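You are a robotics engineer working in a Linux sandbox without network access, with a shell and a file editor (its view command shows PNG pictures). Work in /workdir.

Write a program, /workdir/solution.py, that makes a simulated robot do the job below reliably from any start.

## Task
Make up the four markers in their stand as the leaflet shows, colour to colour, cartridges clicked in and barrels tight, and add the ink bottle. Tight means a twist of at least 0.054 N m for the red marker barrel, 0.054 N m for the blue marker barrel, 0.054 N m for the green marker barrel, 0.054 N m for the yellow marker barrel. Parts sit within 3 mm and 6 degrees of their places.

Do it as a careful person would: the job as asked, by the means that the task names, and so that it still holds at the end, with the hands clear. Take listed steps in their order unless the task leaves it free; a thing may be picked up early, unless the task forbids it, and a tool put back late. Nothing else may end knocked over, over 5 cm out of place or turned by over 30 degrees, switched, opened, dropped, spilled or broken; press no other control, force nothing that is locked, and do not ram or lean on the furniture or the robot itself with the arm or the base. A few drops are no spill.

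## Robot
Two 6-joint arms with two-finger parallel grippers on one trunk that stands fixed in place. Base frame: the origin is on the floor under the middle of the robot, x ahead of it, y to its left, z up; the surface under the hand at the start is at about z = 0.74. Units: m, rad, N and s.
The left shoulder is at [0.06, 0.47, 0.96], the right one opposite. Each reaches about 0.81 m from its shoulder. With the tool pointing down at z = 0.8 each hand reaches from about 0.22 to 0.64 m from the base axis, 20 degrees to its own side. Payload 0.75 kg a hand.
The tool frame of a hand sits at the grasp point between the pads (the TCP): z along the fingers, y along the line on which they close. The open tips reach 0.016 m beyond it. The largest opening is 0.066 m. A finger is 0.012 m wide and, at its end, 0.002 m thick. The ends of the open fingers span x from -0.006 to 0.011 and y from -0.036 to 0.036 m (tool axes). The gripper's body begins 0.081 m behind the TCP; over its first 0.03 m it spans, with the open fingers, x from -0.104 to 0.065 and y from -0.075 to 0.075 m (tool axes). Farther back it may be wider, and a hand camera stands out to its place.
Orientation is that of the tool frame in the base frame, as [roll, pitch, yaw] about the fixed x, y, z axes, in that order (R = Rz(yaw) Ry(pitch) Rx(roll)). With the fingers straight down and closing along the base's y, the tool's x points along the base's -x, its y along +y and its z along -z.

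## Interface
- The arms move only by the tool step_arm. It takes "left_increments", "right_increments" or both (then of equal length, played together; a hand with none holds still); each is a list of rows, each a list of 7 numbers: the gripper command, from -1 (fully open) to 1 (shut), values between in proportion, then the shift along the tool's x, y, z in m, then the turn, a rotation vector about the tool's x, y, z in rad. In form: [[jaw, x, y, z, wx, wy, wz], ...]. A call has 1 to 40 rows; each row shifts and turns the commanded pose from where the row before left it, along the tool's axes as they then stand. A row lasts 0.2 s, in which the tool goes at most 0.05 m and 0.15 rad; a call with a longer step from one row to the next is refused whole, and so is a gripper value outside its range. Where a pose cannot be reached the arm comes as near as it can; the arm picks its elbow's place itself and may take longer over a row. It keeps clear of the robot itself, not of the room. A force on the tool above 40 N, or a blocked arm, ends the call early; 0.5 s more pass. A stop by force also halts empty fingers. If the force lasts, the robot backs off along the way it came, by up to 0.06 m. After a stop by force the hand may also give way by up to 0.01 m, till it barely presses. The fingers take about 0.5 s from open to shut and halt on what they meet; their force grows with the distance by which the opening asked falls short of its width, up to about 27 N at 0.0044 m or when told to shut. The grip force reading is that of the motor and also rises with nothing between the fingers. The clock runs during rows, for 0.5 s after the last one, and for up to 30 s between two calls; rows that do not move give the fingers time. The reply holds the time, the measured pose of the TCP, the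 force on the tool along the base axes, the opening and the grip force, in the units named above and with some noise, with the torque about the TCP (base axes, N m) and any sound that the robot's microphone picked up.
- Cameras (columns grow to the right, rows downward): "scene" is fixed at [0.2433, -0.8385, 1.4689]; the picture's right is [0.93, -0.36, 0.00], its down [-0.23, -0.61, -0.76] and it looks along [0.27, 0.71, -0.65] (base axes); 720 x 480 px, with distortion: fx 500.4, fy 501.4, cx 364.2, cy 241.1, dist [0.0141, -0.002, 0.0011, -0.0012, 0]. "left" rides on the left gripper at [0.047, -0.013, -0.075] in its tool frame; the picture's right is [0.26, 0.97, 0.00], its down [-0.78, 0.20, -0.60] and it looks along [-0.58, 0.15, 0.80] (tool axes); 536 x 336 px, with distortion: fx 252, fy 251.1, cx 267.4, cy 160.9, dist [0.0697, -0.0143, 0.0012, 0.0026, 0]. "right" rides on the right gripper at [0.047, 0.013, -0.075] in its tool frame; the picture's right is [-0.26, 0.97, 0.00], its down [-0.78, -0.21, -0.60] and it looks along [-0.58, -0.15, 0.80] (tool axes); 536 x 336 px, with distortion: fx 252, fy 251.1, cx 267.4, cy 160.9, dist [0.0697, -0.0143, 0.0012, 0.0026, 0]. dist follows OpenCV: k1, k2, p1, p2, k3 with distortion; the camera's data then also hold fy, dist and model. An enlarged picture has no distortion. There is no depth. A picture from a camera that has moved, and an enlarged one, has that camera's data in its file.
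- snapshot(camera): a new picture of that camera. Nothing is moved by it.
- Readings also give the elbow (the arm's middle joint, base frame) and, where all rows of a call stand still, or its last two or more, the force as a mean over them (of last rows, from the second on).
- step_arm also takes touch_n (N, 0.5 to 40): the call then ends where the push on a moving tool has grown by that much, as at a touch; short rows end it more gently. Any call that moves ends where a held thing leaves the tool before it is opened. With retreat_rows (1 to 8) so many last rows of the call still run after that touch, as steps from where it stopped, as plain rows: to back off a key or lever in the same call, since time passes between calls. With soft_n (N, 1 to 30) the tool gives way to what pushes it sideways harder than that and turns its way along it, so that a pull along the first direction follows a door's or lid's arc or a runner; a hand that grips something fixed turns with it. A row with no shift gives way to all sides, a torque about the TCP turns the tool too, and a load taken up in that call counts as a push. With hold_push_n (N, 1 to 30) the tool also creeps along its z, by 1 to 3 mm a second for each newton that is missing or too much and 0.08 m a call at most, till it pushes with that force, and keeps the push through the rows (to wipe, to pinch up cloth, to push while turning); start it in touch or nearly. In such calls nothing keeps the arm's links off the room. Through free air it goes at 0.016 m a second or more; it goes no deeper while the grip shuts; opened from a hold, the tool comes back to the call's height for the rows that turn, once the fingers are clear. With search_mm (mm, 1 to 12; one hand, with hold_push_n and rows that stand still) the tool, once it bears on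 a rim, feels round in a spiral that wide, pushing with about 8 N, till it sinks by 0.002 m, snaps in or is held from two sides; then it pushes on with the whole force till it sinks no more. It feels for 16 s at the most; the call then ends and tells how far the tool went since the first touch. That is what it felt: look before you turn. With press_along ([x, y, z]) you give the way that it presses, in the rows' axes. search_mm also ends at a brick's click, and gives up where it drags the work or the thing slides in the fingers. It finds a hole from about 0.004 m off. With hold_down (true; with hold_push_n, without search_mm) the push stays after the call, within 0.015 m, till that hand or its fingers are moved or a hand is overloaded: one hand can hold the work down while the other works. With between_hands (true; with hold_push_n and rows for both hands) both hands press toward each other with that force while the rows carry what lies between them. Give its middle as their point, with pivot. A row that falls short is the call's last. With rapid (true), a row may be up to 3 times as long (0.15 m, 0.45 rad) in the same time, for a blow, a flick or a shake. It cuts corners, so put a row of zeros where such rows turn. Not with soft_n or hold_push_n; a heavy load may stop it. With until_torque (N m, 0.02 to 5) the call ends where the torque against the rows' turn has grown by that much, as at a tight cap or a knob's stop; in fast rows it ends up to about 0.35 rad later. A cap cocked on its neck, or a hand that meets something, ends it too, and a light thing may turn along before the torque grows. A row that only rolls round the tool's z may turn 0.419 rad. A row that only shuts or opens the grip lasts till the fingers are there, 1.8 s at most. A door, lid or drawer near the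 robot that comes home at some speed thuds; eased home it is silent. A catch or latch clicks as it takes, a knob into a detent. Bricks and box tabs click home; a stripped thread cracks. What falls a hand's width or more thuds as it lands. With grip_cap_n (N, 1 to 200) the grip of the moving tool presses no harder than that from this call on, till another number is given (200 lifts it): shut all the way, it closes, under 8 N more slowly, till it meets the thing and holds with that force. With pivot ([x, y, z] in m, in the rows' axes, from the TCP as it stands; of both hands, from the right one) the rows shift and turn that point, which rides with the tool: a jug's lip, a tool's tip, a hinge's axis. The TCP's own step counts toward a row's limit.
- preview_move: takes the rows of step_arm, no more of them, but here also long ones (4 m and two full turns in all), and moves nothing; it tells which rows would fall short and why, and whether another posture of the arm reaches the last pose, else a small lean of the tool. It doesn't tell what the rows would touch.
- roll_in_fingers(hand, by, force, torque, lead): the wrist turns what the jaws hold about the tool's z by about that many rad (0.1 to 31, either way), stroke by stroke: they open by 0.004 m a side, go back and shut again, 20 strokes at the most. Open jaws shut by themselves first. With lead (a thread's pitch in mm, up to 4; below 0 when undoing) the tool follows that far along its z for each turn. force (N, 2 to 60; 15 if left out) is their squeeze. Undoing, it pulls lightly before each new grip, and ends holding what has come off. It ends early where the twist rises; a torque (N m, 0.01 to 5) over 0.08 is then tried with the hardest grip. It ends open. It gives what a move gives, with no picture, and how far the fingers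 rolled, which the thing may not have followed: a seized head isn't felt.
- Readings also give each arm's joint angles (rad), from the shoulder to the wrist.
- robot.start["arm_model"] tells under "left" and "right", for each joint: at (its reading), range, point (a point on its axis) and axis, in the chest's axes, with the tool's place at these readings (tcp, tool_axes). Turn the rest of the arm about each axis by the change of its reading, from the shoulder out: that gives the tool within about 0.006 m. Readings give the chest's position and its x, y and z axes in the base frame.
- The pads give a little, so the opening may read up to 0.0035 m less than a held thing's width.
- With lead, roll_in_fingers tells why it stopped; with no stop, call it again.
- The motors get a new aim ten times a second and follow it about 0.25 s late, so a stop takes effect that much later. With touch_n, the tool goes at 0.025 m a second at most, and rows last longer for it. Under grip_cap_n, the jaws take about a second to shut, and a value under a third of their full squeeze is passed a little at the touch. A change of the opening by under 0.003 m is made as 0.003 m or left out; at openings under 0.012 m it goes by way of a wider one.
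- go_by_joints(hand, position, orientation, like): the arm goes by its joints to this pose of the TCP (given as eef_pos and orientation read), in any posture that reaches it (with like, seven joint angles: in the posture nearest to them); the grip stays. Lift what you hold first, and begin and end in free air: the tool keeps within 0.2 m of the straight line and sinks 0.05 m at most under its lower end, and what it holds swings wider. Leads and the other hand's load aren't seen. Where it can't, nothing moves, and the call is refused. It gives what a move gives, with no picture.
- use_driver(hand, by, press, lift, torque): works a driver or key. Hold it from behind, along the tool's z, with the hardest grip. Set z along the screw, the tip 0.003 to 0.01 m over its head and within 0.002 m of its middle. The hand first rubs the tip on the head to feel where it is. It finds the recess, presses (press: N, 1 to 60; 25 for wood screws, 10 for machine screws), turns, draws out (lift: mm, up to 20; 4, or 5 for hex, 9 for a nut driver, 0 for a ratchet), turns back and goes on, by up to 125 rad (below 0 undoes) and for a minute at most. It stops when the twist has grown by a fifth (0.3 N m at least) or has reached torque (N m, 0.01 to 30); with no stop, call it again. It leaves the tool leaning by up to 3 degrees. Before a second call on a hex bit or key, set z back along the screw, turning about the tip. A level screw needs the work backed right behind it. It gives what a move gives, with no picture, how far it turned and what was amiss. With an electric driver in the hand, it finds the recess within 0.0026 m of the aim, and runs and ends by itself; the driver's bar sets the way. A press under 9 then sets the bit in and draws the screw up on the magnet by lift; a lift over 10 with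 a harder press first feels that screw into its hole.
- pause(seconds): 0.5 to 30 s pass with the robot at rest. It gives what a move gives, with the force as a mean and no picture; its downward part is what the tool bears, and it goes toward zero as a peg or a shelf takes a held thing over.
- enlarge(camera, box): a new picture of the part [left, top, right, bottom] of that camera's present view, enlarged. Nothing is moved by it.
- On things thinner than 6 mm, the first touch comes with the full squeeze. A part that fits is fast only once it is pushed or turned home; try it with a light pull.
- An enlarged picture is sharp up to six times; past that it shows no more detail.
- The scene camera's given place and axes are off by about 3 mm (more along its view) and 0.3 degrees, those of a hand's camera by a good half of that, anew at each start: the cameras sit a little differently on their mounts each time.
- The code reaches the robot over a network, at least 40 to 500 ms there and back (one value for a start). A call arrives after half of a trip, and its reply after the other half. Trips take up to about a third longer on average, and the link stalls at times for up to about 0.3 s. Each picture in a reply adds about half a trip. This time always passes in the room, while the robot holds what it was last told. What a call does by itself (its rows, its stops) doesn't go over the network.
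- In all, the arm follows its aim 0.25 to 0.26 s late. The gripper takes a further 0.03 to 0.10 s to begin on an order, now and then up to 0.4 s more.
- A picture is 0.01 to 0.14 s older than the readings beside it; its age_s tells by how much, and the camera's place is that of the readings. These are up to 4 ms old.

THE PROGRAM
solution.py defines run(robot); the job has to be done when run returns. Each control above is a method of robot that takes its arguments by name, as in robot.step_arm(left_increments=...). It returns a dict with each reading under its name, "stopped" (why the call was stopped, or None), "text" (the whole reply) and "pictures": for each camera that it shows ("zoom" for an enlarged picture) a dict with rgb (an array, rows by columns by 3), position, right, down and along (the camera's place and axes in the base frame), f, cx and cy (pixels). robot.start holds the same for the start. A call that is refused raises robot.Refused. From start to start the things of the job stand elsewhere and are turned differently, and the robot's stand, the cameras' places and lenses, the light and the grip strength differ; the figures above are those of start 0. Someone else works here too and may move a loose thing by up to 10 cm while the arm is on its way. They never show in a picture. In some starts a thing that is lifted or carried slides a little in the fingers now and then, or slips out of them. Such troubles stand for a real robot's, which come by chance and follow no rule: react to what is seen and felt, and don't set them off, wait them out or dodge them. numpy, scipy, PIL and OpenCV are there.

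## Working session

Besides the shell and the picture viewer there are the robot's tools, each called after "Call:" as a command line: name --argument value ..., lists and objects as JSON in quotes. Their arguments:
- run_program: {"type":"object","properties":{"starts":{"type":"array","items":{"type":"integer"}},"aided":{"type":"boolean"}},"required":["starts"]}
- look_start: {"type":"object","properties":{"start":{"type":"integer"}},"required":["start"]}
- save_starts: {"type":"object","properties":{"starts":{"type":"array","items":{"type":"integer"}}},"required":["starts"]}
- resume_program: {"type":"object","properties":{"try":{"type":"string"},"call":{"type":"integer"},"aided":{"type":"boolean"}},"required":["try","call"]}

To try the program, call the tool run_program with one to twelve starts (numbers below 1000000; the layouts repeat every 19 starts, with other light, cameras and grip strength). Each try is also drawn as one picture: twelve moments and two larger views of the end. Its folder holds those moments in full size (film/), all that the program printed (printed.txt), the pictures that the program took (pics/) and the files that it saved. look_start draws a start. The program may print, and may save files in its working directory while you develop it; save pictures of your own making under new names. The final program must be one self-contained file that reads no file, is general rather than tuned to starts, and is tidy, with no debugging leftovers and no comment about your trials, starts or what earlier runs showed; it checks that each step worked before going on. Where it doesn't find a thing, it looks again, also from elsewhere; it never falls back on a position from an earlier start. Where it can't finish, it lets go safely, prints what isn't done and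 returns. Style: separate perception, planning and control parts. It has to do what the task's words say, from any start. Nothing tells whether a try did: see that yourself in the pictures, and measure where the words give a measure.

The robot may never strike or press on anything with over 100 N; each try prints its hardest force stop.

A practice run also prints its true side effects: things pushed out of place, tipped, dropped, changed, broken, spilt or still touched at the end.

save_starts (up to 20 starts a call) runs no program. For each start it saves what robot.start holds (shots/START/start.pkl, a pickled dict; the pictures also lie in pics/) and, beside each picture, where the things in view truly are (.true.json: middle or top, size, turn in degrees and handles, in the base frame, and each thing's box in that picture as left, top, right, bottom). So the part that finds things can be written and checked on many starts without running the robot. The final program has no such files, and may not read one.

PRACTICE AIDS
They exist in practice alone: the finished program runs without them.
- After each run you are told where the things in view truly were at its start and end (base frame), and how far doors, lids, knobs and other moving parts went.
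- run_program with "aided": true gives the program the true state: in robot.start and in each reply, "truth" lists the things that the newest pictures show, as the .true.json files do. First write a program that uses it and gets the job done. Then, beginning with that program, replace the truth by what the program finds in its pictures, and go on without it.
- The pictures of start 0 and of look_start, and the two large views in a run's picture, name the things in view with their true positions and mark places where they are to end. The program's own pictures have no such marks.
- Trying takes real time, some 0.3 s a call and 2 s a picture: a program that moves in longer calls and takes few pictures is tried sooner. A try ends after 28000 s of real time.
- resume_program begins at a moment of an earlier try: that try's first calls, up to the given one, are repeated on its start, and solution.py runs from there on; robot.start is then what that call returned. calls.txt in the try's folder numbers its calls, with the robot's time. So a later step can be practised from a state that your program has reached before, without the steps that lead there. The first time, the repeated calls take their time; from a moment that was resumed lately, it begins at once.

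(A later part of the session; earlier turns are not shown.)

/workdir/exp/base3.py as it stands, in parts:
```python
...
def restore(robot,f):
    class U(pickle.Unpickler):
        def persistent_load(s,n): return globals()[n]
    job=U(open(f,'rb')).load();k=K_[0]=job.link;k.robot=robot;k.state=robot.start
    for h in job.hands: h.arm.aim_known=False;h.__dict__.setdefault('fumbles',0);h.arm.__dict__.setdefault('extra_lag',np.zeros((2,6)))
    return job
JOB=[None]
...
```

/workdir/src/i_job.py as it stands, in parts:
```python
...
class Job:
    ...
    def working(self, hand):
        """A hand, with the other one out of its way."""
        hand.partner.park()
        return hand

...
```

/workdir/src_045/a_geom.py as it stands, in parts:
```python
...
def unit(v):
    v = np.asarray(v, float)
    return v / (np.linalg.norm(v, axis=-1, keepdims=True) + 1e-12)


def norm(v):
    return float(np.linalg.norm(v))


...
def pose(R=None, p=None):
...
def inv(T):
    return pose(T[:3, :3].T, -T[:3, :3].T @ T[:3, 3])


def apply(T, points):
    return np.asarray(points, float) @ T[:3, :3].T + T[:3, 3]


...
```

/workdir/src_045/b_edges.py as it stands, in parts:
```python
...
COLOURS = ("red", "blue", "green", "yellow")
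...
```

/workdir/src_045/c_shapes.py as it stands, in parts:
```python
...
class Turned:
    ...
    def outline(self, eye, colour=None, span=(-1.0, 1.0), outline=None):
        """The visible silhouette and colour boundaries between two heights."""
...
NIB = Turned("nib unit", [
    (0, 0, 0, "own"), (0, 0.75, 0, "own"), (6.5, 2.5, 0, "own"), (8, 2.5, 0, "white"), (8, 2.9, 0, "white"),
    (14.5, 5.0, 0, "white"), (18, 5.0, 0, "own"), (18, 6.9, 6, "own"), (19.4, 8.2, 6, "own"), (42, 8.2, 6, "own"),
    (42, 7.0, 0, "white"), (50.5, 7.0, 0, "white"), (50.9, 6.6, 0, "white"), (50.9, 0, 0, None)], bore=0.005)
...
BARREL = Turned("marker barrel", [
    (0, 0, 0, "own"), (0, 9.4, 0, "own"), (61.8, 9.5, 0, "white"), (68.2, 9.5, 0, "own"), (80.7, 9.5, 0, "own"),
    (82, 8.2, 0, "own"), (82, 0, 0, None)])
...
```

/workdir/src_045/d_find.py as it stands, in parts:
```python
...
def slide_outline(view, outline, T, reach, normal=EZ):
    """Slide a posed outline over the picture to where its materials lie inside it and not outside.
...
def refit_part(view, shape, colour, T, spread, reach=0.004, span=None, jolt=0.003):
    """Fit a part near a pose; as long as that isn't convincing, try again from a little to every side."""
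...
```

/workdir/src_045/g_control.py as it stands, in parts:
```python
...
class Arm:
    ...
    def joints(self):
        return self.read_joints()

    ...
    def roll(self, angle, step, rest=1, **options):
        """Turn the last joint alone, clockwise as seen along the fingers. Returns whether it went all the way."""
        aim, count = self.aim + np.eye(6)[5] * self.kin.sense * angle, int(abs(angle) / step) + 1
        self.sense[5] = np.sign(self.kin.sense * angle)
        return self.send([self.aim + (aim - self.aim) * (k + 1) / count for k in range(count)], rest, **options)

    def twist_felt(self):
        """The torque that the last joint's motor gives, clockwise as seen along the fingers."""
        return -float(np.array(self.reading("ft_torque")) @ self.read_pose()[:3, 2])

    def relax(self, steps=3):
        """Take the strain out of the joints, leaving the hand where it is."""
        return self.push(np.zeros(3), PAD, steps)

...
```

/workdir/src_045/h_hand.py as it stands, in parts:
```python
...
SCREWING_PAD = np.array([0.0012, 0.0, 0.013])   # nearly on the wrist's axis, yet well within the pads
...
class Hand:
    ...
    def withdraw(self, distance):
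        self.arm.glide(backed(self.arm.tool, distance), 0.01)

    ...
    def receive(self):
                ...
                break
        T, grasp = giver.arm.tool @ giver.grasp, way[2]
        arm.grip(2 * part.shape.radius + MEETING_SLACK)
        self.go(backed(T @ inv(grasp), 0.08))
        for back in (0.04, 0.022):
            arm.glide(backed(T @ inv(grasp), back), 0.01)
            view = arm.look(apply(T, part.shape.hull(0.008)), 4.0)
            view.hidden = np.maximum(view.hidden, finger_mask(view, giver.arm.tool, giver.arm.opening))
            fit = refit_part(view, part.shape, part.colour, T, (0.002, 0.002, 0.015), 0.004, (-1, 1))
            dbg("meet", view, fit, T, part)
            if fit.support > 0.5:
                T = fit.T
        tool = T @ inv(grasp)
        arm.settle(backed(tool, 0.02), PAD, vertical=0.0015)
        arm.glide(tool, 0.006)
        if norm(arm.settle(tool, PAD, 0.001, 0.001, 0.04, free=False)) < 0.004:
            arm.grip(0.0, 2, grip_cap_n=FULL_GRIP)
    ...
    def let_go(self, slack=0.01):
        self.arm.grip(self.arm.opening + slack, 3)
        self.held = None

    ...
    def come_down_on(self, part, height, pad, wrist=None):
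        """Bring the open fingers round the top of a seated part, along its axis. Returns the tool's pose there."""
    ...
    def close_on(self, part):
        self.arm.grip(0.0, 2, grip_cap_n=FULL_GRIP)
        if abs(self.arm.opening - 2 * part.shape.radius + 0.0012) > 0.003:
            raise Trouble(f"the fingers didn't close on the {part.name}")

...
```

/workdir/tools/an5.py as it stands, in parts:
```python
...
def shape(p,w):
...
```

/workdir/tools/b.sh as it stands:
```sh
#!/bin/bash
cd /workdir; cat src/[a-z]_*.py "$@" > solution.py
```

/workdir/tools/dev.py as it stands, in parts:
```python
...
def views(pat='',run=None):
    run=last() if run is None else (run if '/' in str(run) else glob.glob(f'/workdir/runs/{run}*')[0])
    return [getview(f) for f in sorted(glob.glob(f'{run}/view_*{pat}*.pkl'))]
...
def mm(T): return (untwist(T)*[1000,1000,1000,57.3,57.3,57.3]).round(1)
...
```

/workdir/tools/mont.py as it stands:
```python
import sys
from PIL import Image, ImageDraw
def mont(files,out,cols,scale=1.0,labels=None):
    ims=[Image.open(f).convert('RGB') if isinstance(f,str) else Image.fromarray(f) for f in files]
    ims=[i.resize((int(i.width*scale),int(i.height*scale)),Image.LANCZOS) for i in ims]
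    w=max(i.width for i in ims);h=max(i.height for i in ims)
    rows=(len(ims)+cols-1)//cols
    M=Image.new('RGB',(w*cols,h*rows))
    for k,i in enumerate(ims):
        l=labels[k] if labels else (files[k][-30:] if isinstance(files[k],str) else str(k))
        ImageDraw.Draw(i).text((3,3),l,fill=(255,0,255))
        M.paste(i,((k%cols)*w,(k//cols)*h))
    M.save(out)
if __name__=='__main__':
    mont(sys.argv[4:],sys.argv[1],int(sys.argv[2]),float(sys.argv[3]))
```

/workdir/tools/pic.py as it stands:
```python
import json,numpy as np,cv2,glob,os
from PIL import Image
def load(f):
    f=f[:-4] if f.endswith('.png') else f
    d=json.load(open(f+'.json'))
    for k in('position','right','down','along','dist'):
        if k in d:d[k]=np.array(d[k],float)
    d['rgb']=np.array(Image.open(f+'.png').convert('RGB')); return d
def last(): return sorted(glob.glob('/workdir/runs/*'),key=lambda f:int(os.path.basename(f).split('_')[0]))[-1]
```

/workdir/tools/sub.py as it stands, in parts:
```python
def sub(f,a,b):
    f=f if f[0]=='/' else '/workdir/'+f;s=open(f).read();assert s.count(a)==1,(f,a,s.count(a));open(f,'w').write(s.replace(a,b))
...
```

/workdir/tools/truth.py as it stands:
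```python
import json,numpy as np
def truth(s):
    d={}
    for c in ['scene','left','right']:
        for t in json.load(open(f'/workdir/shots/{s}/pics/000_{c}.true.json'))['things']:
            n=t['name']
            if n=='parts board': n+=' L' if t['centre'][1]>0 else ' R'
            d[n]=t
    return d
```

View /workdir/v/a.png

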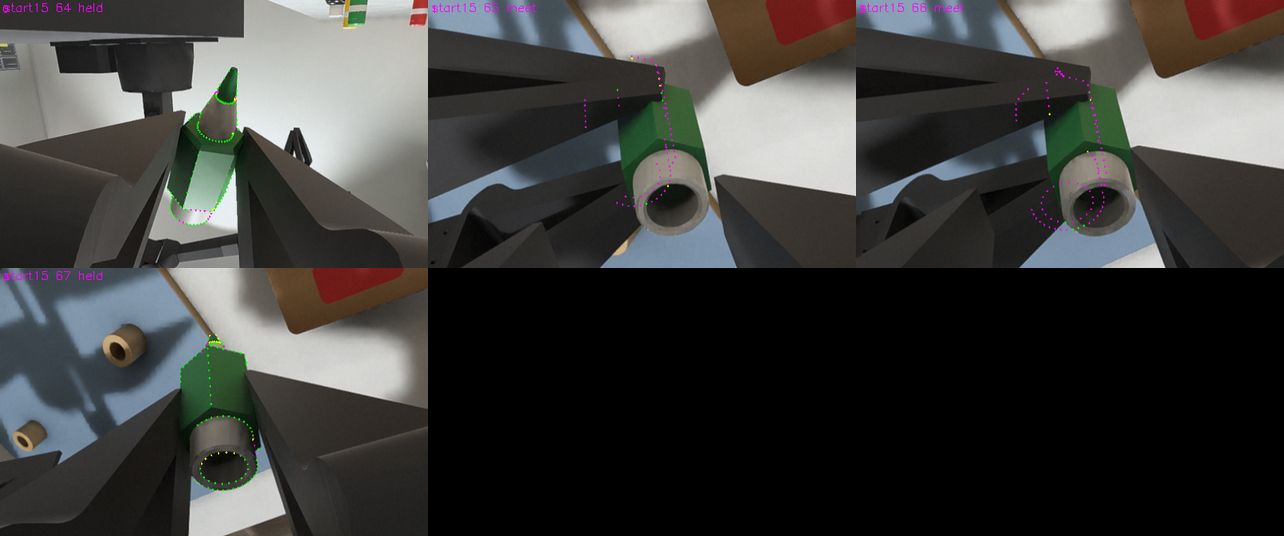

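```bash
cd /workdir; cat src/d_find.py; cat src/b_edges.py
```

```text
# ======================================================================
# Perception: finding the things in pictures
# ======================================================================

TABLE_Z = 0.740
STAND_TOP = TABLE_Z + STAND_HEIGHT
BOARD_TOP = TABLE_Z + BOARD_HEIGHT
LOOSE = np.array([0.05, 0.05, 0.05, 0.3, 0.3, 0.3])


def material_map(view, material):
    if material not in view.maps:
        view.maps[material] = likeness(cv2.GaussianBlur(view.rgb, (0, 0), 0.7), material, view.white) * (1 - view.hidden)
    return view.maps[material]


def patches(view, material, least=5):
    """Pixel lists of the connected patches of a material, the largest first."""
    mask = material_map(view, material) > 0.5
    count, labels, stats, _ = cv2.connectedComponentsWithStats(mask.astype(np.uint8))
    order = [k for k in np.argsort(-stats[:, cv2.CC_STAT_AREA]) if k and stats[k, cv2.CC_STAT_AREA] >= least]
    return [np.argwhere(labels == k)[:, ::-1].astype(float) for k in order[:12]]


def surface_score(view, points, material):
    """Mean likeness of the picture to a material at some points; those out of sight count as unlike."""
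    pixels = view.pixels(points)
    return float(np.mean(view.sample(pixels, material_map(view, material)) * view.inside(pixels)))


def find_stand(view, filled=()):
    """The stand's best fit in a picture, found by its row of coloured labels, or None."""
    eye = view.frame[:3, 3]
    spots = {colour: [view.on_plane(patch.mean(0), STAND_TOP) for patch in patches(view, colour)] for colour in COLOURS}
    wood = np.array([[x, y, 0] for x in np.linspace(-0.13, 0.13, 6) for y in (-0.012, 0.03)])
    guesses = []
    for first, second in itertools.combinations(COLOURS, 2):
        for a, b in itertools.product(spots[first], spots[second]):
            scale = (SOCKET_X[second] - SOCKET_X[first]) / (norm(b - a) + 1e-9)
            if 0.75 < scale < 1.35:
                T = pose(rot(EZ * heading(b - a)), eye + (a - eye) * scale) @ shift(-SOCKET_X[first], -LABEL_Y)
                score = sum(surface_score(view, apply(T, [[x, LABEL_Y, 0]]), colour) for colour, x in SOCKET_X.items())
                guesses.append((score * surface_score(view, apply(T, wood), "wood"), T))
    guesses.sort(key=lambda guess: -guess[0])
    fits = [fit_outline([view], lambda e: stand_outline(e, filled), T, LOOSE, (12, 8, 5, 3, 2))
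            for score, T in guesses[:3] if score > 0.5]
    fits = [fit for fit in fits if fit.support > 0.5 and fit.count > 80 and fit.T[2, 2] > 0.95]
    return max(fits, key=lambda fit: fit.support * fit.count, default=None)


def hiding(view, things):
    """The view with the pixels of some things, each a shape and its pose, marked as hidden."""
    view = copy.copy(view)
    view.hidden, view.maps = view.hidden.copy(), {}
    for shape, T in things:
        points = apply(inv(view.frame) @ T, shape.hull(0.0007))
        if points[:, 2].min() > 0.01:
            pixels = np.clip(view.project(points), -4000, 4000)
            cv2.fillConvexPoly(view.hidden, cv2.convexHull(np.round(pixels).astype(np.int32)), 1.0)
    return view


def lying(centre, azimuth, shape):
    """Pose of a part that lies with its middle at `centre` and its top end toward an azimuth."""
    up = flat(azimuth)
    return pose(np.column_stack([np.cross(EZ, up), EZ, up]), centre - up * shape.length / 2)


def slide_outline(view, outline, T, reach, normal=EZ):
    """Slide a posed outline over the picture to where its materials lie inside it and not outside.

    Returns the score (up to 1) and the pose, moved in the plane of the given normal.
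    """
    points, tangents, inward, materials, weights, _ = outline.arrays()
    if not len(points):
        return 0.0, T
    points, origin = apply(T, points), T[:3, 3]
    pixels = view.pixels(points)
    along = unit(view.pixels(points + 1e-4 * tangents @ T[:3, :3].T) - pixels)
    normals = np.column_stack([-along[:, 1], along[:, 0]])
    normals *= np.sign(np.sum(normals * (view.pixels(points + 1e-4 * inward @ T[:3, :3].T) - pixels), 1))[:, None]
    per_metre = view.focal[0] / norm(origin - view.frame[:3, 3])
    steps = np.arange(-reach, reach + 1e-6, 0.0015) * per_metre
    slides = np.stack(np.meshgrid(steps, steps), -1).reshape(-1, 1, 2)
    weights = weights * np.where(materials == "white", 0.3, 1.0) * (materials != "crease")
    score = np.zeros(len(slides))
    for material in set(materials) - {"shade", "crease"}:
        rows, image = materials == material, material_map(view, material)
        for sign in (1, -1):
            probes = slides + pixels[rows] + sign * max(0.0014 * per_metre, 1.8) * normals[rows]
            score += sign * (view.sample(probes, image) * view.inside(probes)) @ weights[rows]
    best = np.argmax(score)
    middle = points.mean(0)
    move = view.on_plane(view.pixels(middle) + slides[best, 0], middle @ normal, normal) - middle
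    return score[best] / (np.sum(weights) + 1e-9), pose(p=move) @ T


def resting_poses(shape, view, pixel, floor):
    """The ways a part may stand or lie so that its coloured middle shows at a pixel."""
    middle = 0.6 * shape.length if shape in (NIB, CARTRIDGE) else 0.45 * shape.length
    for level in (TABLE_Z, BOARD_TOP, STAND_TOP):
        foot, centre = view.on_plane(pixel, level + middle) - EZ * middle, view.on_plane(pixel, level + shape.radius)
        if level in floor(foot + 0.015 * ring(4)) and (level < STAND_TOP or shape in (BARREL, BOTTLE)) and shape is not NIB:
            yield pose(p=foot)
        if level in floor(centre + 0.015 * ring(4)) and shape is not COLLAR:
            for azimuth in np.arange(24) * math.pi / 12:
                yield lying(centre - flat(azimuth) * (middle - shape.length / 2), azimuth, shape)


def seen_span(shape, T):
    """The heights of a loose part that show: a standing cartridge has its foot in a collar."""
    return (COLLAR.length + 0.002 if shape is CARTRIDGE and T[2, 2] > 0.8 else -1.0), 1.0


def fit_part(views, shape, colour, T, spread=(0.004, 0.003, 0.1), reach=0.004, span=None):
    """Fit a part near a pose; `spread` gives the doubt of its level place, of its height and of its lean."""
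    span = seen_span(shape, T) if span is None else span
    pixels = reach * max(view.focal[0] / norm(view.frame[:3, 3] - T[:3, 3]) for view in views)
    shifts = np.sqrt(np.square(T[:3, :3]).T @ np.square([spread[0], spread[0], spread[1]]))
    return fit_outline(views, lambda eye: shape.outline(eye, colour, span), T, [*shifts, *[spread[2]] * 3],
                       np.maximum(np.array([1.0, 0.5, 0.25, 0.0]) * pixels, [4, 3, 3, 2]))


def merit_of(fit, usual):
    """How convincing a fit is, if about a `usual` number of its outline's points should show."""
    return fit.support * min(1.0, fit.tried / max(usual, 1)) - 0.2 * fit.rms


def refit_part(view, shape, colour, T, spread, reach=0.004, span=None, jolt=0.003):
    """Fit a part near a pose; as long as that isn't convincing, try again from a little to every side."""
    best = fit_part([view], shape, colour, T, spread, reach, span)
    usual = best.tried
    for _ in range(3):
        if merit_of(best, usual) > 0.83:
            break
        start = best.T if best.support > 0.4 else T
        fits = [fit_part([view], shape, colour, start @ pose(p=jolt * way), spread, reach, span)
                for way in np.vstack([np.eye(3), -np.eye(3), 2 * EZ, -2 * EZ])]
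        other = max(fits, key=lambda fit: merit_of(fit, usual))
        if merit_of(other, usual) < merit_of(best, usual) + 0.025:
            break
        best = other
    return best


def find_parts(view, shape, colour, floor, allowed):
    """Fits of all parts of one kind and colour in a picture, the best first.

    `floor(points)` gives the heights of what lies under points, `allowed(point)` whether a part may be there.
    """
    material = {BOTTLE: "dark", COLLAR: "pale wood"}.get(shape, colour)
    eye, fits = view.frame[:3, 3], []
    for patch in patches(view, material):
        pixel = patch.mean(0)
        place = view.on_plane(pixel, BOARD_TOP + shape.radius)
        area = len(patch) * (norm(place - eye) / view.focal[0]) ** 2 / (2 * shape.radius * shape.length)
        if not 0.08 < area < 5:
            continue
        guesses = sorted((slide_outline(view, shape.outline(apply(inv(T), eye), colour, seen_span(shape, T)), T, 0.015)
                          for T in resting_poses(shape, view, pixel, floor) if allowed(T[:3, 3])),
                         key=lambda guess: -guess[0])
        for score, T in guesses[:3]:
            if score > max(0.3, 0.75 * guesses[0][0]):
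                fit = fit_part([view], shape, colour, T, (0.01, 0.004, 0.12))
                fit.score = score * fit.support
                if fit.support > 0.45 and fit.count > 15:
                    fits.append(fit)
    distinct = []
    for fit in sorted(fits, key=lambda fit: -fit.score):
        middle = EZ * shape.length / 2
        if all(norm(apply(fit.T, middle) - apply(other.T, middle)) > 0.015 for other in distinct):
            distinct.append(fit)
    return distinct


def agreed_parts(views, shape, colour, floor, allowed):
    """Fits of one kind of part from several pictures, scored by how well all the pictures bear each of them out."""
    fits = sorted((fit for view in views for fit in find_parts(view, shape, colour, floor, allowed)),
                  key=lambda fit: -fit.score)[:6]
    for fit in fits:
        checks = [fit_part([view], shape, colour, fit.T, (0.002, 0.001, 0.03), 0.003) for view in views]
        seen = [check.support for check in checks if check.tried > 0.6 * fit.tried]
        fit.score *= np.mean(seen + [0.5])
    return sorted(fits, key=lambda fit: -fit.score)


def find_collars(view, on_board):
    """Poses of the wooden collars that stand on the boards."""
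    fits = find_parts(view, COLLAR, None, lambda points: [BOARD_TOP], on_board)
    return [pose(p=fit.T[:3, 3]) for fit in fits if fit.score > 0.3]


def find_held(view, shape, colour, grasp):
    """The best fit of a part that the fingers should hold in a given grasp, though it may have slid or rolled."""
    eye, expected = view.frame[:3, 3], view.tool @ grasp
    fits = [refit_part(view, shape, colour, expected, (0.002, 0.002, 0.04), 0.003, (-1, 1))]
    usual = fits[0].tried
    if merit_of(fits[0], usual) < 0.68:
        guesses = []
        for lean in (0.0, -0.12, 0.12, -0.25, 0.25, -0.4, 0.4):
            T = view.tool @ pose(p=PAD) @ pose(rot(EY * lean)) @ pose(p=-PAD) @ grasp
            normal = unit(np.cross(T[:3, 2], view.tool[:3, 1]))
            normal = normal * np.sign(normal @ (eye - T[:3, 3]))
            for along in (-0.006, 0.0, 0.006):
                moved = T @ shift(z=along)
                guesses.append((slide_outline(view, shape.outline(apply(inv(moved), eye), colour), moved, 0.009, normal),
                                0.1 * abs(lean)))
        guesses.sort(key=lambda guess: guess[1] - guess[0][0])
        rolls = np.radians([0, 15, 30, -15] if shape is NIB else [0])
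        others = [fit_part([view], shape, colour, turned(T, roll), (0.003, 0.003, 0.1), 0.003, (-1, 1))
                  for T in [expected] + [guess[0][1] for guess in guesses[:5]] for roll in rolls]
        others.sort(key=lambda fit: -merit_of(fit, usual))
        fits += [refit_part(view, shape, colour, fit.T, (0.003, 0.003, 0.1), 0.003, (-1, 1)) for fit in others[:2]]
    for fit in fits:
        between = abs(apply(inv(view.tool) @ fit.T, EZ * shape.length / 2)[1])
        beside = norm(apply(inv(fit.T) @ view.tool, PAD)[:2])
        slid = max(norm(apply(fit.T, end) - apply(expected, end)) for end in (0 * EZ, shape.length * EZ))
        fit.score = merit_of(fit, usual) - 50 * (max(0.0, between - 0.002) + max(0.0, beside - 0.006)) - 4 * slid
    best = max(fits, key=lambda fit: fit.score)
    roll = heading((inv(expected) @ best.T)[:3, 0])
    best.T = turned(best.T, (wrap(roll, math.pi / 3) if shape is NIB else 0.0) - roll)
    return best


def find_board(views, side):
    """The best fit of the parts board on one side (1 for left), or None."""
    points = np.vstack([np.zeros((0, 3))] + [view.on_plane(patch[::7], BOARD_TOP) for view in views
                                             for patch in patches(view, "mat", 400)])
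    points = points[(np.abs(points[:, 0] - 0.46) < 0.3) & (np.abs(points[:, 1] - side * 0.35) < 0.45)]
    if len(points) < 100:
        return None
    cells = np.zeros((90, 120), np.float32)
    corner = np.array([0.01, side * 0.35 - 0.6, BOARD_TOP])
    cells[tuple(((points - corner)[:, :2] / 0.01).astype(int).T)] = 1
    guesses = []
    for yaw in np.radians(np.arange(-40, 41, 5)):
        grid = np.abs((np.stack(np.mgrid[-22:23, -22:23], -1) * 0.01) @ rot(EZ * yaw)[:2, :2])
        score = cv2.filter2D(cells, -1, np.all(grid < BOARD_HALF, -1).astype(np.float32), borderType=cv2.BORDER_CONSTANT)
        middle = np.argwhere(score > score.max() - 0.5).mean(0)
        guesses.append((score.max(), pose(rot(EZ * yaw), corner + np.append(middle + 0.5, 0) * 0.01)))
    fits = [fit_outline(views, board_outline, T, [0.03, 0.03, 0.003, 0.01, 0.01, 0.15], (20, 10, 5, 3))
            for _, T in sorted(guesses, key=lambda guess: -guess[0])[:3]]
    best = max(fits, key=lambda fit: fit.count)
    return best if best.support > 0.35 else None


def find_front(views):
    """Where along x the table begins, or None: the line with bright, grey table behind it and something darker before it."""
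    xs, ys = np.arange(0.10, 0.42, 0.004), np.arange(-0.4, 0.25, 0.01)
    grid = np.stack([*np.meshgrid(xs, ys, indexing="ij"), np.full((len(xs), len(ys)), TABLE_Z)], -1)
    edge, seen = np.zeros(len(xs) - 4), np.zeros(len(xs) - 4)
    for view in views:
        pixels = view.pixels(grid)
        shown = view.inside(pixels) & (view.sample(pixels, view.hidden) < 0.5) & (apply(inv(view.frame), grid)[..., 2] > 0.05)
        rgb = view.sample(pixels)
        light, table = rgb.mean(-1), likeness(rgb, "white", view.white) > 0.8
        shown = shown[4:] & shown[:-4]
        edge += np.sum(shown & table[4:] & (light[4:] > 1.25 * light[:-4]), 1)
        seen += shown.sum(1)
    share = np.convolve(edge / (seen + 20), np.ones(3) / 3, "same")
    return xs[np.argmax(share) + 2] if share.max() > 0.3 else None

# ======================================================================
# Perception: colours and the fitting of outlines to pictures
# ======================================================================

COLOURS = ("red", "blue", "green", "yellow")
# hue (degrees in the log-chroma plane), hue tolerance, saturation from .. to
HUES = {"red": (0, 28, 0.30, 0.55), "blue": (130, 30, 0.33, 0.48), "green": (214, 32, 0.20, 0.40),
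        "yellow": (278, 15, 0.28, 0.45), "wood": (308, 20, 0.10, 0.19),
        "pale wood": (308, 26, 0.04, 0.11), "mat": (137, 32, 0.07, 0.13)}


def ramp(x, low, high):
    return np.clip((x - low) / (high - low), 0, 1)


def chroma(rgb):
    logs = np.log(rgb + 8.0)
    return logs[..., 0] - logs[..., 1], logs[..., 2] - logs[..., 1]


def likeness(rgb, name, white):
    """How well (0 to 1) picture colours match a named material; `white` is the table's colour."""
    light = (rgb / white).max(-1)
    if name == "dark":
        return 1 - ramp(light, 0.30, 0.48)
    a, b = chroma(rgb)
    a0, b0 = chroma(white)
    a, b = a - a0, b - b0
    saturation = np.hypot(a, b)
    if name == "white":
        return (1 - ramp(saturation, 0.15, 0.30)) * ramp(light, 0.12, 0.24)
    hue, tolerance, low, high = HUES[name]
    off = np.abs(wrap(np.degrees(np.arctan2(b, a)) - hue, 360))
    score = (1 - ramp(off, 0.7 * tolerance, 1.3 * tolerance)) * ramp(saturation, low, high) * ramp(light, 0.05, 0.10)
    if name == "mat":
        score = score * (1 - ramp(saturation, 0.36, 0.48))
    if "wood" in name:
        score = score * (1 - ramp(saturation, 0.75, 0.95))
    return score


def tint(rgb, name, white):
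    """How far picture colours lean toward a named hue; it outlasts the gloss that greys a part's flanks."""
    (a, b), (a0, b0), hue = chroma(rgb), chroma(white), math.radians(HUES[name][0])
    return (a - a0) * math.cos(hue) + (b - b0) * math.sin(hue)


def white_of(view):
    """Colour of the table top: the commonest bright, nearly grey colour that isn't the mats' blue."""
    rgb = cv2.blur(view.rgb, (5, 5))[::3, ::3].reshape(-1, 3)
    a, b = chroma(rgb)
    grey = (np.hypot(a, b) < 0.25) & (b - a < 0.17) & (rgb.max(1) < 252) & (rgb.mean(1) > 70)
    if grey.sum() < 50:
        return np.full(3, 240.0)
    rgb = rgb[grey]
    light = rgb.mean(1)
    return np.median(rgb[light >= np.percentile(light, 65)], axis=0)


class Outline:
    """Points on a thing's edges: direction of the edge, the way to its inner side, and that side's material."""

    def __init__(self):
        self.parts = []

    def add(self, points, tangents, inward, material, weight=1.0, tag=""):
        points = np.asarray(points, float).reshape(-1, 3)
        if len(points):
            count = len(points)
            self.parts.append((points, np.broadcast_to(tangents, points.shape), np.broadcast_to(inward, points.shape),
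                               np.full(count, material, object), np.full(count, weight), np.full(count, tag, object)))

    def add_line(self, a, b, inward, material, spacing, weight=1.0, tag=""):
        a, b = np.asarray(a, float), np.asarray(b, float)
        count = max(2, int(round(norm(b - a) / spacing)))
        along = (np.arange(count)[:, None] + 0.5) / count
        self.add(a + along * (b - a), unit(b - a), inward, material, weight, tag)

    def arrays(self):
        if not self.parts:
            return [np.zeros((0, 3))] * 3 + [np.zeros(0, object), np.zeros(0), np.zeros(0, object)]
        return [np.concatenate(column) for column in zip(*self.parts)]


def find_edges(view, pixels, normals, materials, reach):
    """Offset along each outward normal to the likeliest edge with that material inside, and its quality."""
    step, gap = 0.5, 5
    offsets = np.arange(-reach - 5, reach + 5.01, step)
    line = pixels[:, None] + offsets[None, :, None] * normals[:, None]
    side = np.column_stack([-normals[:, 1], normals[:, 0]])[:, None]
    profile = sum(view.sample(line + k * side) for k in (-1.0, 0.0, 1.0)) / 3
    slope = np.linalg.norm(ndimage.gaussian_filter1d(profile, 1.8, axis=1, order=1), axis=-1) / step
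    smooth = ndimage.gaussian_filter1d(profile, 1.0, axis=1)
    inner, outer = np.roll(smooth, gap, axis=1), np.roll(smooth, -gap, axis=1)
    contrast = np.linalg.norm(inner - outer, axis=-1) / (0.5 * np.linalg.norm(inner + outer, axis=-1) + 30)
    match, sharp = np.zeros(slope.shape), ramp(contrast, 0.04, 0.22)
    for name in set(materials):
        rows = materials == name
        if name == "shade":
            match[rows] = ramp(outer[rows].sum(-1) / (inner[rows].sum(-1) + 20), 1.1, 1.6)
        elif name == "crease":
            match[rows] = ramp(np.sum(unit(inner[rows]) * unit(outer[rows]), -1), 0.95, 0.98)
            sharp[rows] = ramp(contrast[rows], 0.02, 0.08)
        elif name == "white":
            match[rows] = 0.6 * likeness(inner[rows], name, view.white)
        else:
            alike = likeness(inner[rows], name, view.white)
            if name in COLOURS:
                within, without = tint(inner[rows], name, view.white), tint(outer[rows], name, view.white)
                alike = np.maximum(alike, 0.6 * ramp(within - without, 0.05, 0.2) * ramp(within, -0.05, 0.1))
            match[rows] = alike * (1 - 0.9 * likeness(outer[rows], name, view.white))
            if name == "dark":   # a label may cover it
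                match[rows] = np.maximum(match[rows], 0.3)
    peak = (slope >= np.roll(slope, 1, axis=1)) & (slope > np.roll(slope, -1, axis=1)) & (np.abs(offsets) <= reach)
    quality = peak * match * sharp * (view.sample(line, view.hidden) < 0.5)
    best = np.argmax(quality * np.exp(-0.5 * (offsets / reach) ** 2) * slope ** 0.3, axis=1)
    best = np.clip(best, 1, len(offsets) - 2)
    rows = np.arange(len(pixels))
    before, at, after = slope[rows, best - 1], slope[rows, best], slope[rows, best + 1]
    fraction = np.clip(0.5 * (before - after) / np.minimum(before - 2 * at + after, -1e-6), -0.5, 0.5)
    return offsets[best] + step * fraction, quality[rows, best]


class Fit:
    """A fitted pose and its covariance, with the outline's points that were tried and the count and share found."""

    def __init__(self, T, covariance, tried=0, count=0, support=0.0, rms=9.0):
        self.T, self.covariance, self.tried, self.count, self.rms = T, covariance, tried, count, rms
        self.support = self.score = support


def measure_outline(view, shape, T, reach):
    """Match a shape, posed in the view's outer frame, against the picture's edges."""
    C = inv(view.frame) @ T
    points, tangents, inward, materials, weights, tags = shape(inv(C)[:3, 3]).arrays()
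    seen = apply(C, points)
    pixels = view.project(seen)
    keep = view.inside(pixels, 3) & (seen[:, 2] > 0.015)
    if len(points):
        keep &= view.sample(pixels, view.hidden) < 0.5
    if keep.sum() < 4:
        return None
    points, pixels, seen = points[keep], pixels[keep], seen[keep]
    along = unit(view.project(seen + 1e-4 * tangents[keep] @ C[:3, :3].T) - pixels)
    normals = np.column_stack([-along[:, 1], along[:, 0]])
    inner = view.project(seen + 1e-4 * inward[keep] @ C[:3, :3].T) - pixels
    normals *= -np.sign(np.sum(normals * inner, 1, keepdims=True) + 1e-12)
    offsets, quality = find_edges(view, pixels, normals, materials[keep], reach)
    return {"points": points, "pixels": pixels, "normals": normals, "offsets": offsets, "quality": quality,
            "weights": weights[keep], "tags": tags[keep]}


def fit_outline(views, shape, T, spread, reaches=(12, 6, 3, 2), prior=None):
    """Refine a pose so that the shape's outline lies on the pictures' edges.

    `shape(eye)` gives the outline seen from `eye`; `spread` is the prior's deviation along and about the shape's axes.
    """
    prior = T if prior is None else prior
    information = np.diag(1 / np.square(spread))
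    result = Fit(T, np.diag(np.square(spread)))
    for reach in reaches:
        found = [(v, m) for v in views for m in [measure_outline(v, shape, T, reach)] if m is not None]
        if not found:
            break

        def distances(X):
            return np.concatenate([np.sum((v.pixels(apply(X, m["points"])) - m["pixels"]) * m["normals"], 1)
                                   for v, m in found])

        offsets, quality, weights = (np.concatenate([m[key] for _, m in found])
                                     for key in ("offsets", "quality", "weights"))
        J = np.column_stack([distances(T @ twist(1e-5 * axis)) / 1e-5 for axis in np.eye(6)])
        step = np.zeros(6)
        from_prior = untwist(inv(prior) @ T)
        for scale in np.geomspace(reach, max(0.2 * reach, 0.6), 6):
            residual = offsets - J @ step
            w = weights * quality / (1 + (residual / scale) ** 2) ** 2 / max(scale, 1.0) ** 2
            H = J.T @ (J * w[:, None]) + information
            step = np.linalg.solve(H, J.T @ (w * offsets) - information @ from_prior)
        T = T @ twist(step)
        residual = offsets - J @ step
        good = (quality > 0.2) & (np.abs(residual) < 1.5)
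        rms = math.sqrt(np.mean(residual[good] ** 2)) if good.any() else 9.0
        result = Fit(T, np.linalg.inv(H), len(good), int(good.sum()), float(np.sum(weights * good) / np.sum(weights)), rms)
    return result
```

```bash
cd /workdir; python3 - <<'EOF'
exec(open('/workdir/tools/sub.py').read())
sub('src/d_find.py','''def find_board(views, side):''','''def find_offered(view, shape, colour, T):
    """The best fit of a part that the other hand holds out at about a pose."""
    eye, spread = view.frame[:3, 3], (0.002, 0.002, 0.015)
    fits = [refit_part(view, shape, colour, T, spread, span=(-1, 1))]
    if fits[0].support < 0.65:
        _, moved = slide_outline(view, shape.outline(apply(inv(T), eye), colour), T, 0.018, unit(eye - T[:3, 3]))
        fits.append(refit_part(view, shape, colour, moved, spread, span=(-1, 1)))
    return max(fits, key=lambda fit: fit.support)


def find_board(views, side):''')
sub('src/h_hand.py','''refit_part(view, part.shape, part.colour, T, (0.002, 0.002, 0.015), 0.004, (-1, 1))''','''find_offered(view, part.shape, part.colour, T)''')
EOF
sed -n 20,60p tools/dev.py; cat tools/mm.py
```

```text
    m=measure_outline(view,shape,T,reach)
    mm=1000*np.linalg.norm(apply(inv(view.frame)@T,m['points']),axis=1)/view.focal[0]
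    out={}
    for t in sorted(set(m['tags'])):
        k=(m['tags']==t)&(m['quality']>.2)
        if k.sum()>1:
            out[t]=round(float(np.median(m['offsets'][k]*mm[k])),2)
            if acc is not None: acc.setdefault(t,[]).append(out[t])
    return out
def getview(f):
    tag,d,x=pickle.load(open(f,'rb'));v=View.__new__(View);v.__dict__.update(d);v.rgb=v.rgb.astype(np.float32)
    if v.hidden is not None: v.hidden=v.hidden.astype(np.float32)
    v.maps={};v.tag=tag;v.x=x;v.file=f;return v
def views(pat='',run=None):
    run=last() if run is None else (run if '/' in str(run) else glob.glob(f'/workdir/runs/{run}*')[0])
    return [getview(f) for f in sorted(glob.glob(f'{run}/view_*{pat}*.pkl'))]
def u8(v): return v.rgb.astype(np.uint8)
def rectify(v,o,u,w,ur,wr,k,grid=10,gamma=1):
    U,W=np.meshgrid(np.arange(ur[0],ur[1],1/k),np.arange(wr[1],wr[0],-1/k))
    P=np.asarray(o)+U[...,None]*np.asarray(u)/1000+W[...,None]*np.asarray(w)/1000
    im=(255*(v.sample(v.pixels(P))/255)**gamma).astype(np.uint8).copy();g=im.copy()
    for a in range(int(np.ceil(ur[0]/grid))*grid,ur[1],grid):
        x=int((a-ur[0])*k);cv2.line(g,(x,0),(x,9999),(255,0,255),1);cv2.putText(im,str(a),(x+1,10),0,.33,(255,0,255))
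    for a in range(int(np.ceil(wr[0]/grid))*grid,wr[1],grid):
        y=int((wr[1]-a)*k);cv2.line(g,(0,y),(9999,y),(255,0,255),1);cv2.putText(im,str(a),(0,y-1),0,.33,(255,0,255))
    return cv2.addWeighted(im,.72,g,.28,0)
def mm(T): return (untwist(T)*[1000,1000,1000,57.3,57.3,57.3]).round(1)
exec(open('/workdir/exp/base3.py').read())
class _R: start=None
def state(run,tag): return restore(_R,glob.glob(f"/workdir/runs/{run}*/state_{tag}.pkl")[0])
exec(open('/workdir/tools/dev.py').read())
ims=[]
for a in sys.argv[1:]:
    r,ns=a.split(':')
    for n in ns.split(','):
        v=getview(glob.glob(f'/workdir/runs/{r}/view_{int(n):03d}_*.pkl')[0])
        K={k.kind:k for k in(NIB,CARTRIDGE,BARREL,BOTTLE)}.get(v.x.get('kind'));T=v.x.get('T')
        im=u8(v) if T is None or os.environ.get('RAW') else draw(v,(lambda e:K.outline(e,v.x['colour'])) if K else stand_outline,T)
        im=cv2.resize(im,(536,336),interpolation=cv2.INTER_AREA);cv2.putText(im,f'{r[4:]} {n} {v.tag}',(4,14),0,.5,(255,0,255),1);ims.append(im)
mont(ims,'v/a.png',min(3,len(ims)),float(os.environ.get('SC',.8)))
```

```bash
cd /workdir; cat > tools/t28.py <<'EOF'
exec(open('/workdir/tools/dev.py').read())
rng=np.random.default_rng(0);ok=n=0
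for v in views('meet','045_start15')+views('meet','045_start3')+views('meet','045_start13'):
    f=find_offered(v,NIB,v.x['colour'],v.x['prior']);r=[]
    for k in range(4):
        d=unit(rng.normal(size=3))*0.010
        g=find_offered(v,NIB,v.x['colour'],pose(p=d)@f.T);r.append((round(g.support,2),round(norm(g.T[:3,3]-f.T[:3,3])*1000,1)))
    print(v.file[-30:],mm(inv(v.x['prior'])@f.T),round(f.support,2),r)
EOF
python3 tools/t28.py
```

```text
/045_start15/view_032_meet.pkl [-5.3 -4.1  3.5  0.3  0.3 -0.4] 0.84 [(0.91, 1.4), (0.91, 1.5), (0.89, 1.6), (0.91, 1.6)]
/045_start15/view_033_meet.pkl [-0.5  0.  -0.4  0.5  0.5  0.3] 0.79 [(0.8, 0.3), (0.78, 0.4), (0.75, 1.4), (0.78, 0.7)]
/045_start15/view_043_meet.pkl [-4.8 -5.1  2.2 -1.2  0.9  0.3] 0.84 [(0.84, 0.1), (0.84, 1.0), (0.82, 0.4), (0.81, 0.5)]
/045_start15/view_044_meet.pkl [-0.1 -0.2 -0.2 -0.   0.3  0.1] 0.73 [(0.75, 1.3), (0.75, 1.2), (0.73, 0.3), (0.75, 0.9)]
/045_start15/view_054_meet.pkl [-1.9  2.2  0.5 -0.  -0.1 -1. ] 0.92 [(0.9, 0.7), (0.9, 0.7), (0.92, 0.1), (0.9, 0.8)]
/045_start15/view_055_meet.pkl [ 0.2  0.2  0.6 -0.   0.1 -0.1] 0.82 [(0.82, 0.3), (0.82, 0.1), (0.81, 0.2), (0.81, 0.3)]
/045_start15/view_065_meet.pkl [-3.8 -6.4  6.3  0.5  1.6 -0.5] 0.73 [(0.75, 0.3), (0.73, 0.5), (0.72, 0.5), (0.72, 0.7)]
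/045_start15/view_066_meet.pkl [-3.9 -6.3  5.9  0.3  1.5 -0.7] 0.69 [(0.68, 0.2), (0.69, 0.5), (0.68, 0.3), (0.71, 0.4)]
/045_start15/view_077_meet.pkl [-4.6  3.5 -0.2 -0.8 -0.3 -0.4] 0.91 [(0.9, 1.4), (0.91, 0.7), (0.9, 0.9), (0.91, 0.8)]
/045_start15/view_078_meet.pkl [-0.5  0.  -0.4 -0.   0.1 -0. ] 0.79 [(0.79, 0.3), (0.82, 1.4), (0.82, 1.3), (0.82, 1.4)]
s/045_start3/view_031_meet.pkl [ 0.9 -0.9 -2.7 -1.2 -0.4  0.3] 0.92 [(0.92, 0.3), (0.84, 1.1), (0.92, 0.2), (0.92, 0.3)]
s/045_start3/view_032_meet.pkl [ 0.3 -0.2 -0.1 -0.1 -0.1  0. ] 0.95 [(0.96, 0.2), (0.93, 0.2), (0.93, 0.1), (0.93, 0.3)]
s/045_start3/view_056_meet.pkl [ 2.9 -1.  -2.4 -2.   0.   0.2] 0.93 [(0.93, 1.0), (0.93, 0.4), (0.93, 0.5), (0.93, 0.3)]
s/045_start3/view_057_meet.pkl [ 0.3 -0.1 -0.  -0.2 -0.3 -0. ] 0.91 [(0.93, 1.3), (0.92, 0.7), (0.9, 1.4), (0.93, 1.1)]
s/045_start3/view_067_meet.pkl [ 2.2  0.1 -0.6  0.3 -0.   0.1] 0.85 [(0.86, 0.1), (0.85, 0.0), (0.88, 1.4), (0.89, 1.0)]
s/045_start3/view_068_meet.pkl [ 1.  -0.7 -0.7 -0.4 -0.3 -0.3] 0.94 [(0.92, 0.2), (0.9, 0.5), (0.91, 0.2), (0.91, 0.2)]
s/045_start3/view_078_meet.pkl [-1.9  1.2 -1.1 -0.  -0.   0. ] 0.66 [(0.63, 2.8), (0.63, 2.8), (0.66, 5.9), (0.65, 2.7)]
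s/045_start3/view_079_meet.pkl [-0.3 -0.3  3.3 -0.1  0.4  0. ] 0.7 [(0.65, 0.6), (0.71, 0.1), (0.68, 0.3), (0.69, 0.3)]
/045_start13/view_032_meet.pkl [-2.3 -0.6 -3.8  0.1  0.1 -0.4] 0.88 [(0.87, 0.8), (0.87, 0.8), (0.81, 3.7), (0.86, 1.1)]
/045_start13/view_033_meet.pkl [-0.4 -0.  -0.8 -0.1 -0.1 -0. ] 0.84 [(0.86, 0.1), (0.84, 0.1), (0.84, 0.3), (0.86, 0.1)]
/045_start13/view_045_meet.pkl [-2.4  1.1  0.9  0.6  0.  -0.3] 0.83 [(0.8, 0.9), (0.84, 1.4), (0.86, 1.1), (0.82, 1.1)]
/045_start13/view_046_meet.pkl [-0.1  0.  -0.2 -0.1 -0.1 -0. ] 0.83 [(0.86, 0.1), (0.86, 0.1), (0.8, 0.7), (0.86, 0.1)]
/045_start13/view_056_meet.pkl [ 0.8 -0.1 -0.3 -0.1 -0.1  0. ] 0.9 [(0.92, 1.5), (0.88, 0.2), (0.93, 2.1), (0.9, 0.3)]
/045_start13/view_057_meet.pkl [ 0.5 -0.7 -0.6 -0.3 -0.2 -0.2] 0.88 [(0.88, 0.1), (0.88, 0.2), (0.88, 0.7), (0.88, 0.5)]
/045_start13/view_070_meet.pkl [-1.1  1.6 -0.4  0.3 -0.2 -0.3] 0.81 [(0.83, 3.1), (0.8, 2.9), (0.8, 3.6), (0.78, 0.1)]
/045_start13/view_071_meet.pkl [ 0.2  0.1  0.2 -0.  -0.1  0. ] 0.72 [(0.73, 0.4), (0.75, 0.2), (0.74, 0.3), (0.72, 0.2)]
```

```bash
cd /workdir; grep -h "heard" runs/045_start*/log.txt | sed -E 's/.*heard//' | sort | uniq -c; grep -n SAVED runs/045_start13/log.txt; grep -B22 -m1 "screwed" runs/045_start13/log.txt | cut -c1-120
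cat > exp/g4.py <<'EOF'
def run(robot):
    job=JOB[0]=restore(robot,'/workdir/runs/045_start13/state_yellow_marker_barrel.pkl');sc=job.scene
    h=job.working(job.right);arm=h.arm
    for colour in COLOURS:
        p=sc.parts[BARREL,colour]
        h.come_down_on(p,0.068,SCREWING_PAD,0.5)
        for d in (0.012,-0.012):
            f=[]
            for _ in range(6): arm.roll(d,0.1,3);f.append(round(arm.twist_felt(),3))
            print(colour,'free',d,f)
        h.close_on(p);f=[];q=[]
        for _ in range(26): arm.roll(-0.012,0.1,3);f.append(round(arm.twist_felt(),3));q.append(round(arm.joints[5],3))
        print(colour,'undo',f,q)
        arm.roll(-1.0,0.1,3);f=[]
        for _ in range(6): arm.roll(-0.012,0.1,3);f.append(round(arm.twist_felt(),3))
        print(colour,'loose',f)
        arm.relax();h.let_go();h.withdraw(0.05)
EOF
tools/b.sh exp/base3.py exp/g4.py
```

```text
     32  snap
16:SAVED survey call 62 164.4
44:SAVED red_nib_unit call 168 361.3
63:SAVED blue_nib_unit call 233 478.9
85:SAVED yellow_nib_unit call 309 601.5
109:SAVED green_nib_unit call 395 762.7
129:SAVED red_ink_cartridge call 448 858.9
150:SAVED blue_ink_cartridge call 506 954.9
172:SAVED green_ink_cartridge call 558 1045.8
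193:SAVED yellow_ink_cartridge call 609 1134.0
231:SAVED green_marker_barrel call 702 1348.9
266:SAVED yellow_marker_barrel call 796 1566.2
302:SAVED blue_marker_barrel call 895 1781.9
339:SAVED red_marker_barrel call 995 1993.7
358:SAVED ink_bottle call 1059 2104.7
  652 stand v115 ([-0.1, 0.3, -0.0, -0.1, -0.0, -0.2], 1.0, 172) 
  653 seat v116 ([-0.2, 0.4, 3.6, 0.1, 0.1, -0.0], 0.79, 117) ([0.0, 0.0, 5.0], 10.0, 0)
  657 stand v117 ([0.0, -0.4, -0.4, -0.0, -0.3, -0.0], 0.98, 155) 
  660 above r [-0.6, -0.2, -0.1] lag [4, 24, 4, -7, -1, 9] w 0.031
  664 rolled r [-1.3, -0.4, -2.1] lag [1, 24, 10, -4, 2, 6] w 0.0177
  664 twist 0.032 
  671 rolled r [-1.0, -0.4, -4.3] lag [0, 22, 12, -2, 3, 7] w 0.018
  671 twist 0.059 
  679 rolled r [0.4, 0.3, -2.9] lag [1, 25, 7, -3, 4, 11] w 0.0177
  679 twist 0.063 
   ! 686 stopped in row 28 (right hand) the torque grew by the amount asked; the commanded pose is now the measured one
  686 rolled r [-0.8, -2.2, -1.6] lag [-2, 29, -1, -2, 5, -3] w 0.0177
  686 twist -0.012 
  687 twist 0.124 
  688 twist 0.177 
  689 twist 0.139 
  690 twist 0.177 
  691 twist 0.203 
  692 twist 0.168 
  693 twist 0.192 
  694 twist 0.231 
  695 twist 0.271 
  697 screwed 18.932283122747492 True
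```

```bash
cd /workdir; sed -i 's/for colour in COLOURS:/for colour in ("green","yellow"):/' exp/g4.py; tools/b.sh exp/base3.py exp/g4.py
```

```text
(no output)
```

Call:
resume_program --try "045_start13" --call 796 --aided true

```text
start 13: the program ran to its end; ended at 1756 s after 114 calls; force stops 0; side effects: none; picture: runs/047_start13/film.png
truly, at the start (base frame, m): marker stand middle [0.517, -0.082, 0.76], turned -33.0 degrees; blue nib unit middle [0.354, 0.172, 0.756], turned 72.0 degrees; green nib unit middle [0.488, 0.294, 0.756], turned -79.0 degrees; yellow nib unit middle [0.362, 0.26, 0.756], turned -66.0 degrees; ink bottle middle [0.423, -0.502, 0.779], turned 133.0 degrees; red ink cartridge middle [0.562, 0.211, 0.779], turned -93.0 degrees; red marker barrel middle [0.502, -0.418, 0.789], turned -95.0 degrees; blue ink cartridge middle [0.569, 0.326, 0.779], turned -93.0 degrees; blue marker barrel middle [0.51, -0.329, 0.789], turned -95.0 degrees; green marker barrel middle [0.425, -0.322, 0.789], turned -95.0 degrees; yellow ink cartridge middle [0.566, 0.268, 0.779], turned -93.0 degrees; yellow marker barrel middle [0.418, -0.411, 0.789], turned -95.0 degrees; parts board middle [0.519, -0.4, 0.752], turned -95.0 degrees; parts board middle [0.509, 0.245, 0.753], turned -93.0 degrees
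truly, at the end (base frame, m): marker stand middle [0.429, -0.083, 0.76], turned -59.0 degrees; red nib unit middle [0.376, 0.006, 0.775], turned -59.0 degrees; blue nib unit middle [0.402, -0.038, 0.775], turned -59.0 degrees; green nib unit middle [0.429, -0.083, 0.775], turned -56.0 degrees; yellow nib unit middle [0.455, -0.128, 0.775], turned -58.0 degrees; ink bottle middle [0.423, -0.502, 0.779], turned 133.0 degrees; red ink cartridge middle [0.376, 0.006, 0.823], turned -150.0 degrees; red marker barrel middle [0.503, -0.418, 0.789], turned -95.0 degrees; blue ink cartridge middle [0.402, -0.038, 0.823], turned -101.0 degrees; blue marker barrel middle [0.51, -0.329, 0.789], turned -95.0 degrees; green marker barrel middle [0.429, -0.083, 0.834], turned -33.0 degrees; yellow marker barrel middle [0.455, -0.128, 0.834], turned -31.0 degrees; parts board middle [0.519, -0.4, 0.752], turned -95.0 degrees; marker set leaflet middle [0.831, -0.02, 0.873], turned -90.0 degrees; parts board middle [0.507, 0.247, 0.753], turned -93.0 degrees
green free 0.012 [0.022, 0.082, 0.062, 0.071, -0.037, 0.094]
green free -0.012 [-0.053, -0.062, 0.002, -0.071, -0.051, 0.003]
green undo [-0.034, -0.054, -0.063, -0.055, 0.006, -0.062, -0.055, -0.095, -0.073, -0.064, -0.064, -0.085, -0.095, -0.104, -0.112, -0.102, -0.093, -0.152, -0.084, -0.135, -0.162, -0.173, -0.123, -0.174, -0.164, -0.144] [np.float64(0.506), np.float64(0.491), np.float64(0.48), np.float64(0.467), np.float64(0.449), np.float64(0.437), np.float64(0.425), np.float64(0.413), np.float64(0.402), np.float64(0.392), np.float64(0.377), np.float64(0.368), np.float64(0.36), np.float64(0.354), np.float64(0.338), np.float64(0.324), np.float64(0.32), np.float64(0.306), np.float64(0.283), np.float64(0.276), np.float64(0.265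), np.float64(0.252), np.float64(0.242), np.float64(0.228), np.float64(0.225), np.float64(0.212)]
green loose [-0.046, -0.034, -0.025, -0.015, -0.063, -0.064]
yellow free 0.012 [0.034, 0.006, 0.033, -0.014, 0.044, -0.015]
yellow free -0.012 [-0.052, -0.1, -0.083, -0.062, -0.062, -0.042]
yellow undo [-0.011, -0.052, -0.033, -0.083, -0.1, -0.04, -0.092, -0.09, -0.091, -0.099, -0.152, -0.14, -0.079, -0.111, -0.098, -0.17, -0.118, -0.089, -0.118, -0.11, -0.129, -0.108, -0.127, -0.142, -0.131, -0.14] [np.float64(0.483), np.float64(0.47), np.float64(0.458), np.float64(0.447), np.float64(0.436), np.float64(0.425), np.float64(0.415), np.float64(0.406), np.float64(0.396), np.float64(0.379), np.float64(0.37), np.float64(0.358), np.float64(0.347), np.float64(0.337), np.float64(0.321), np.float64(0.314), np.float64(0.297), np.float64(0.29), np.float64(0.271), np.float64(0.264), np.float64(0.25), np.float64(0.239), np.float64(0.222), np.float64(0.214), np.float64(0.202), np.float64(0.189)]
yellow loose [-0.053, -0.051, -0.043, -0.052, -0.031, -0.022]
```

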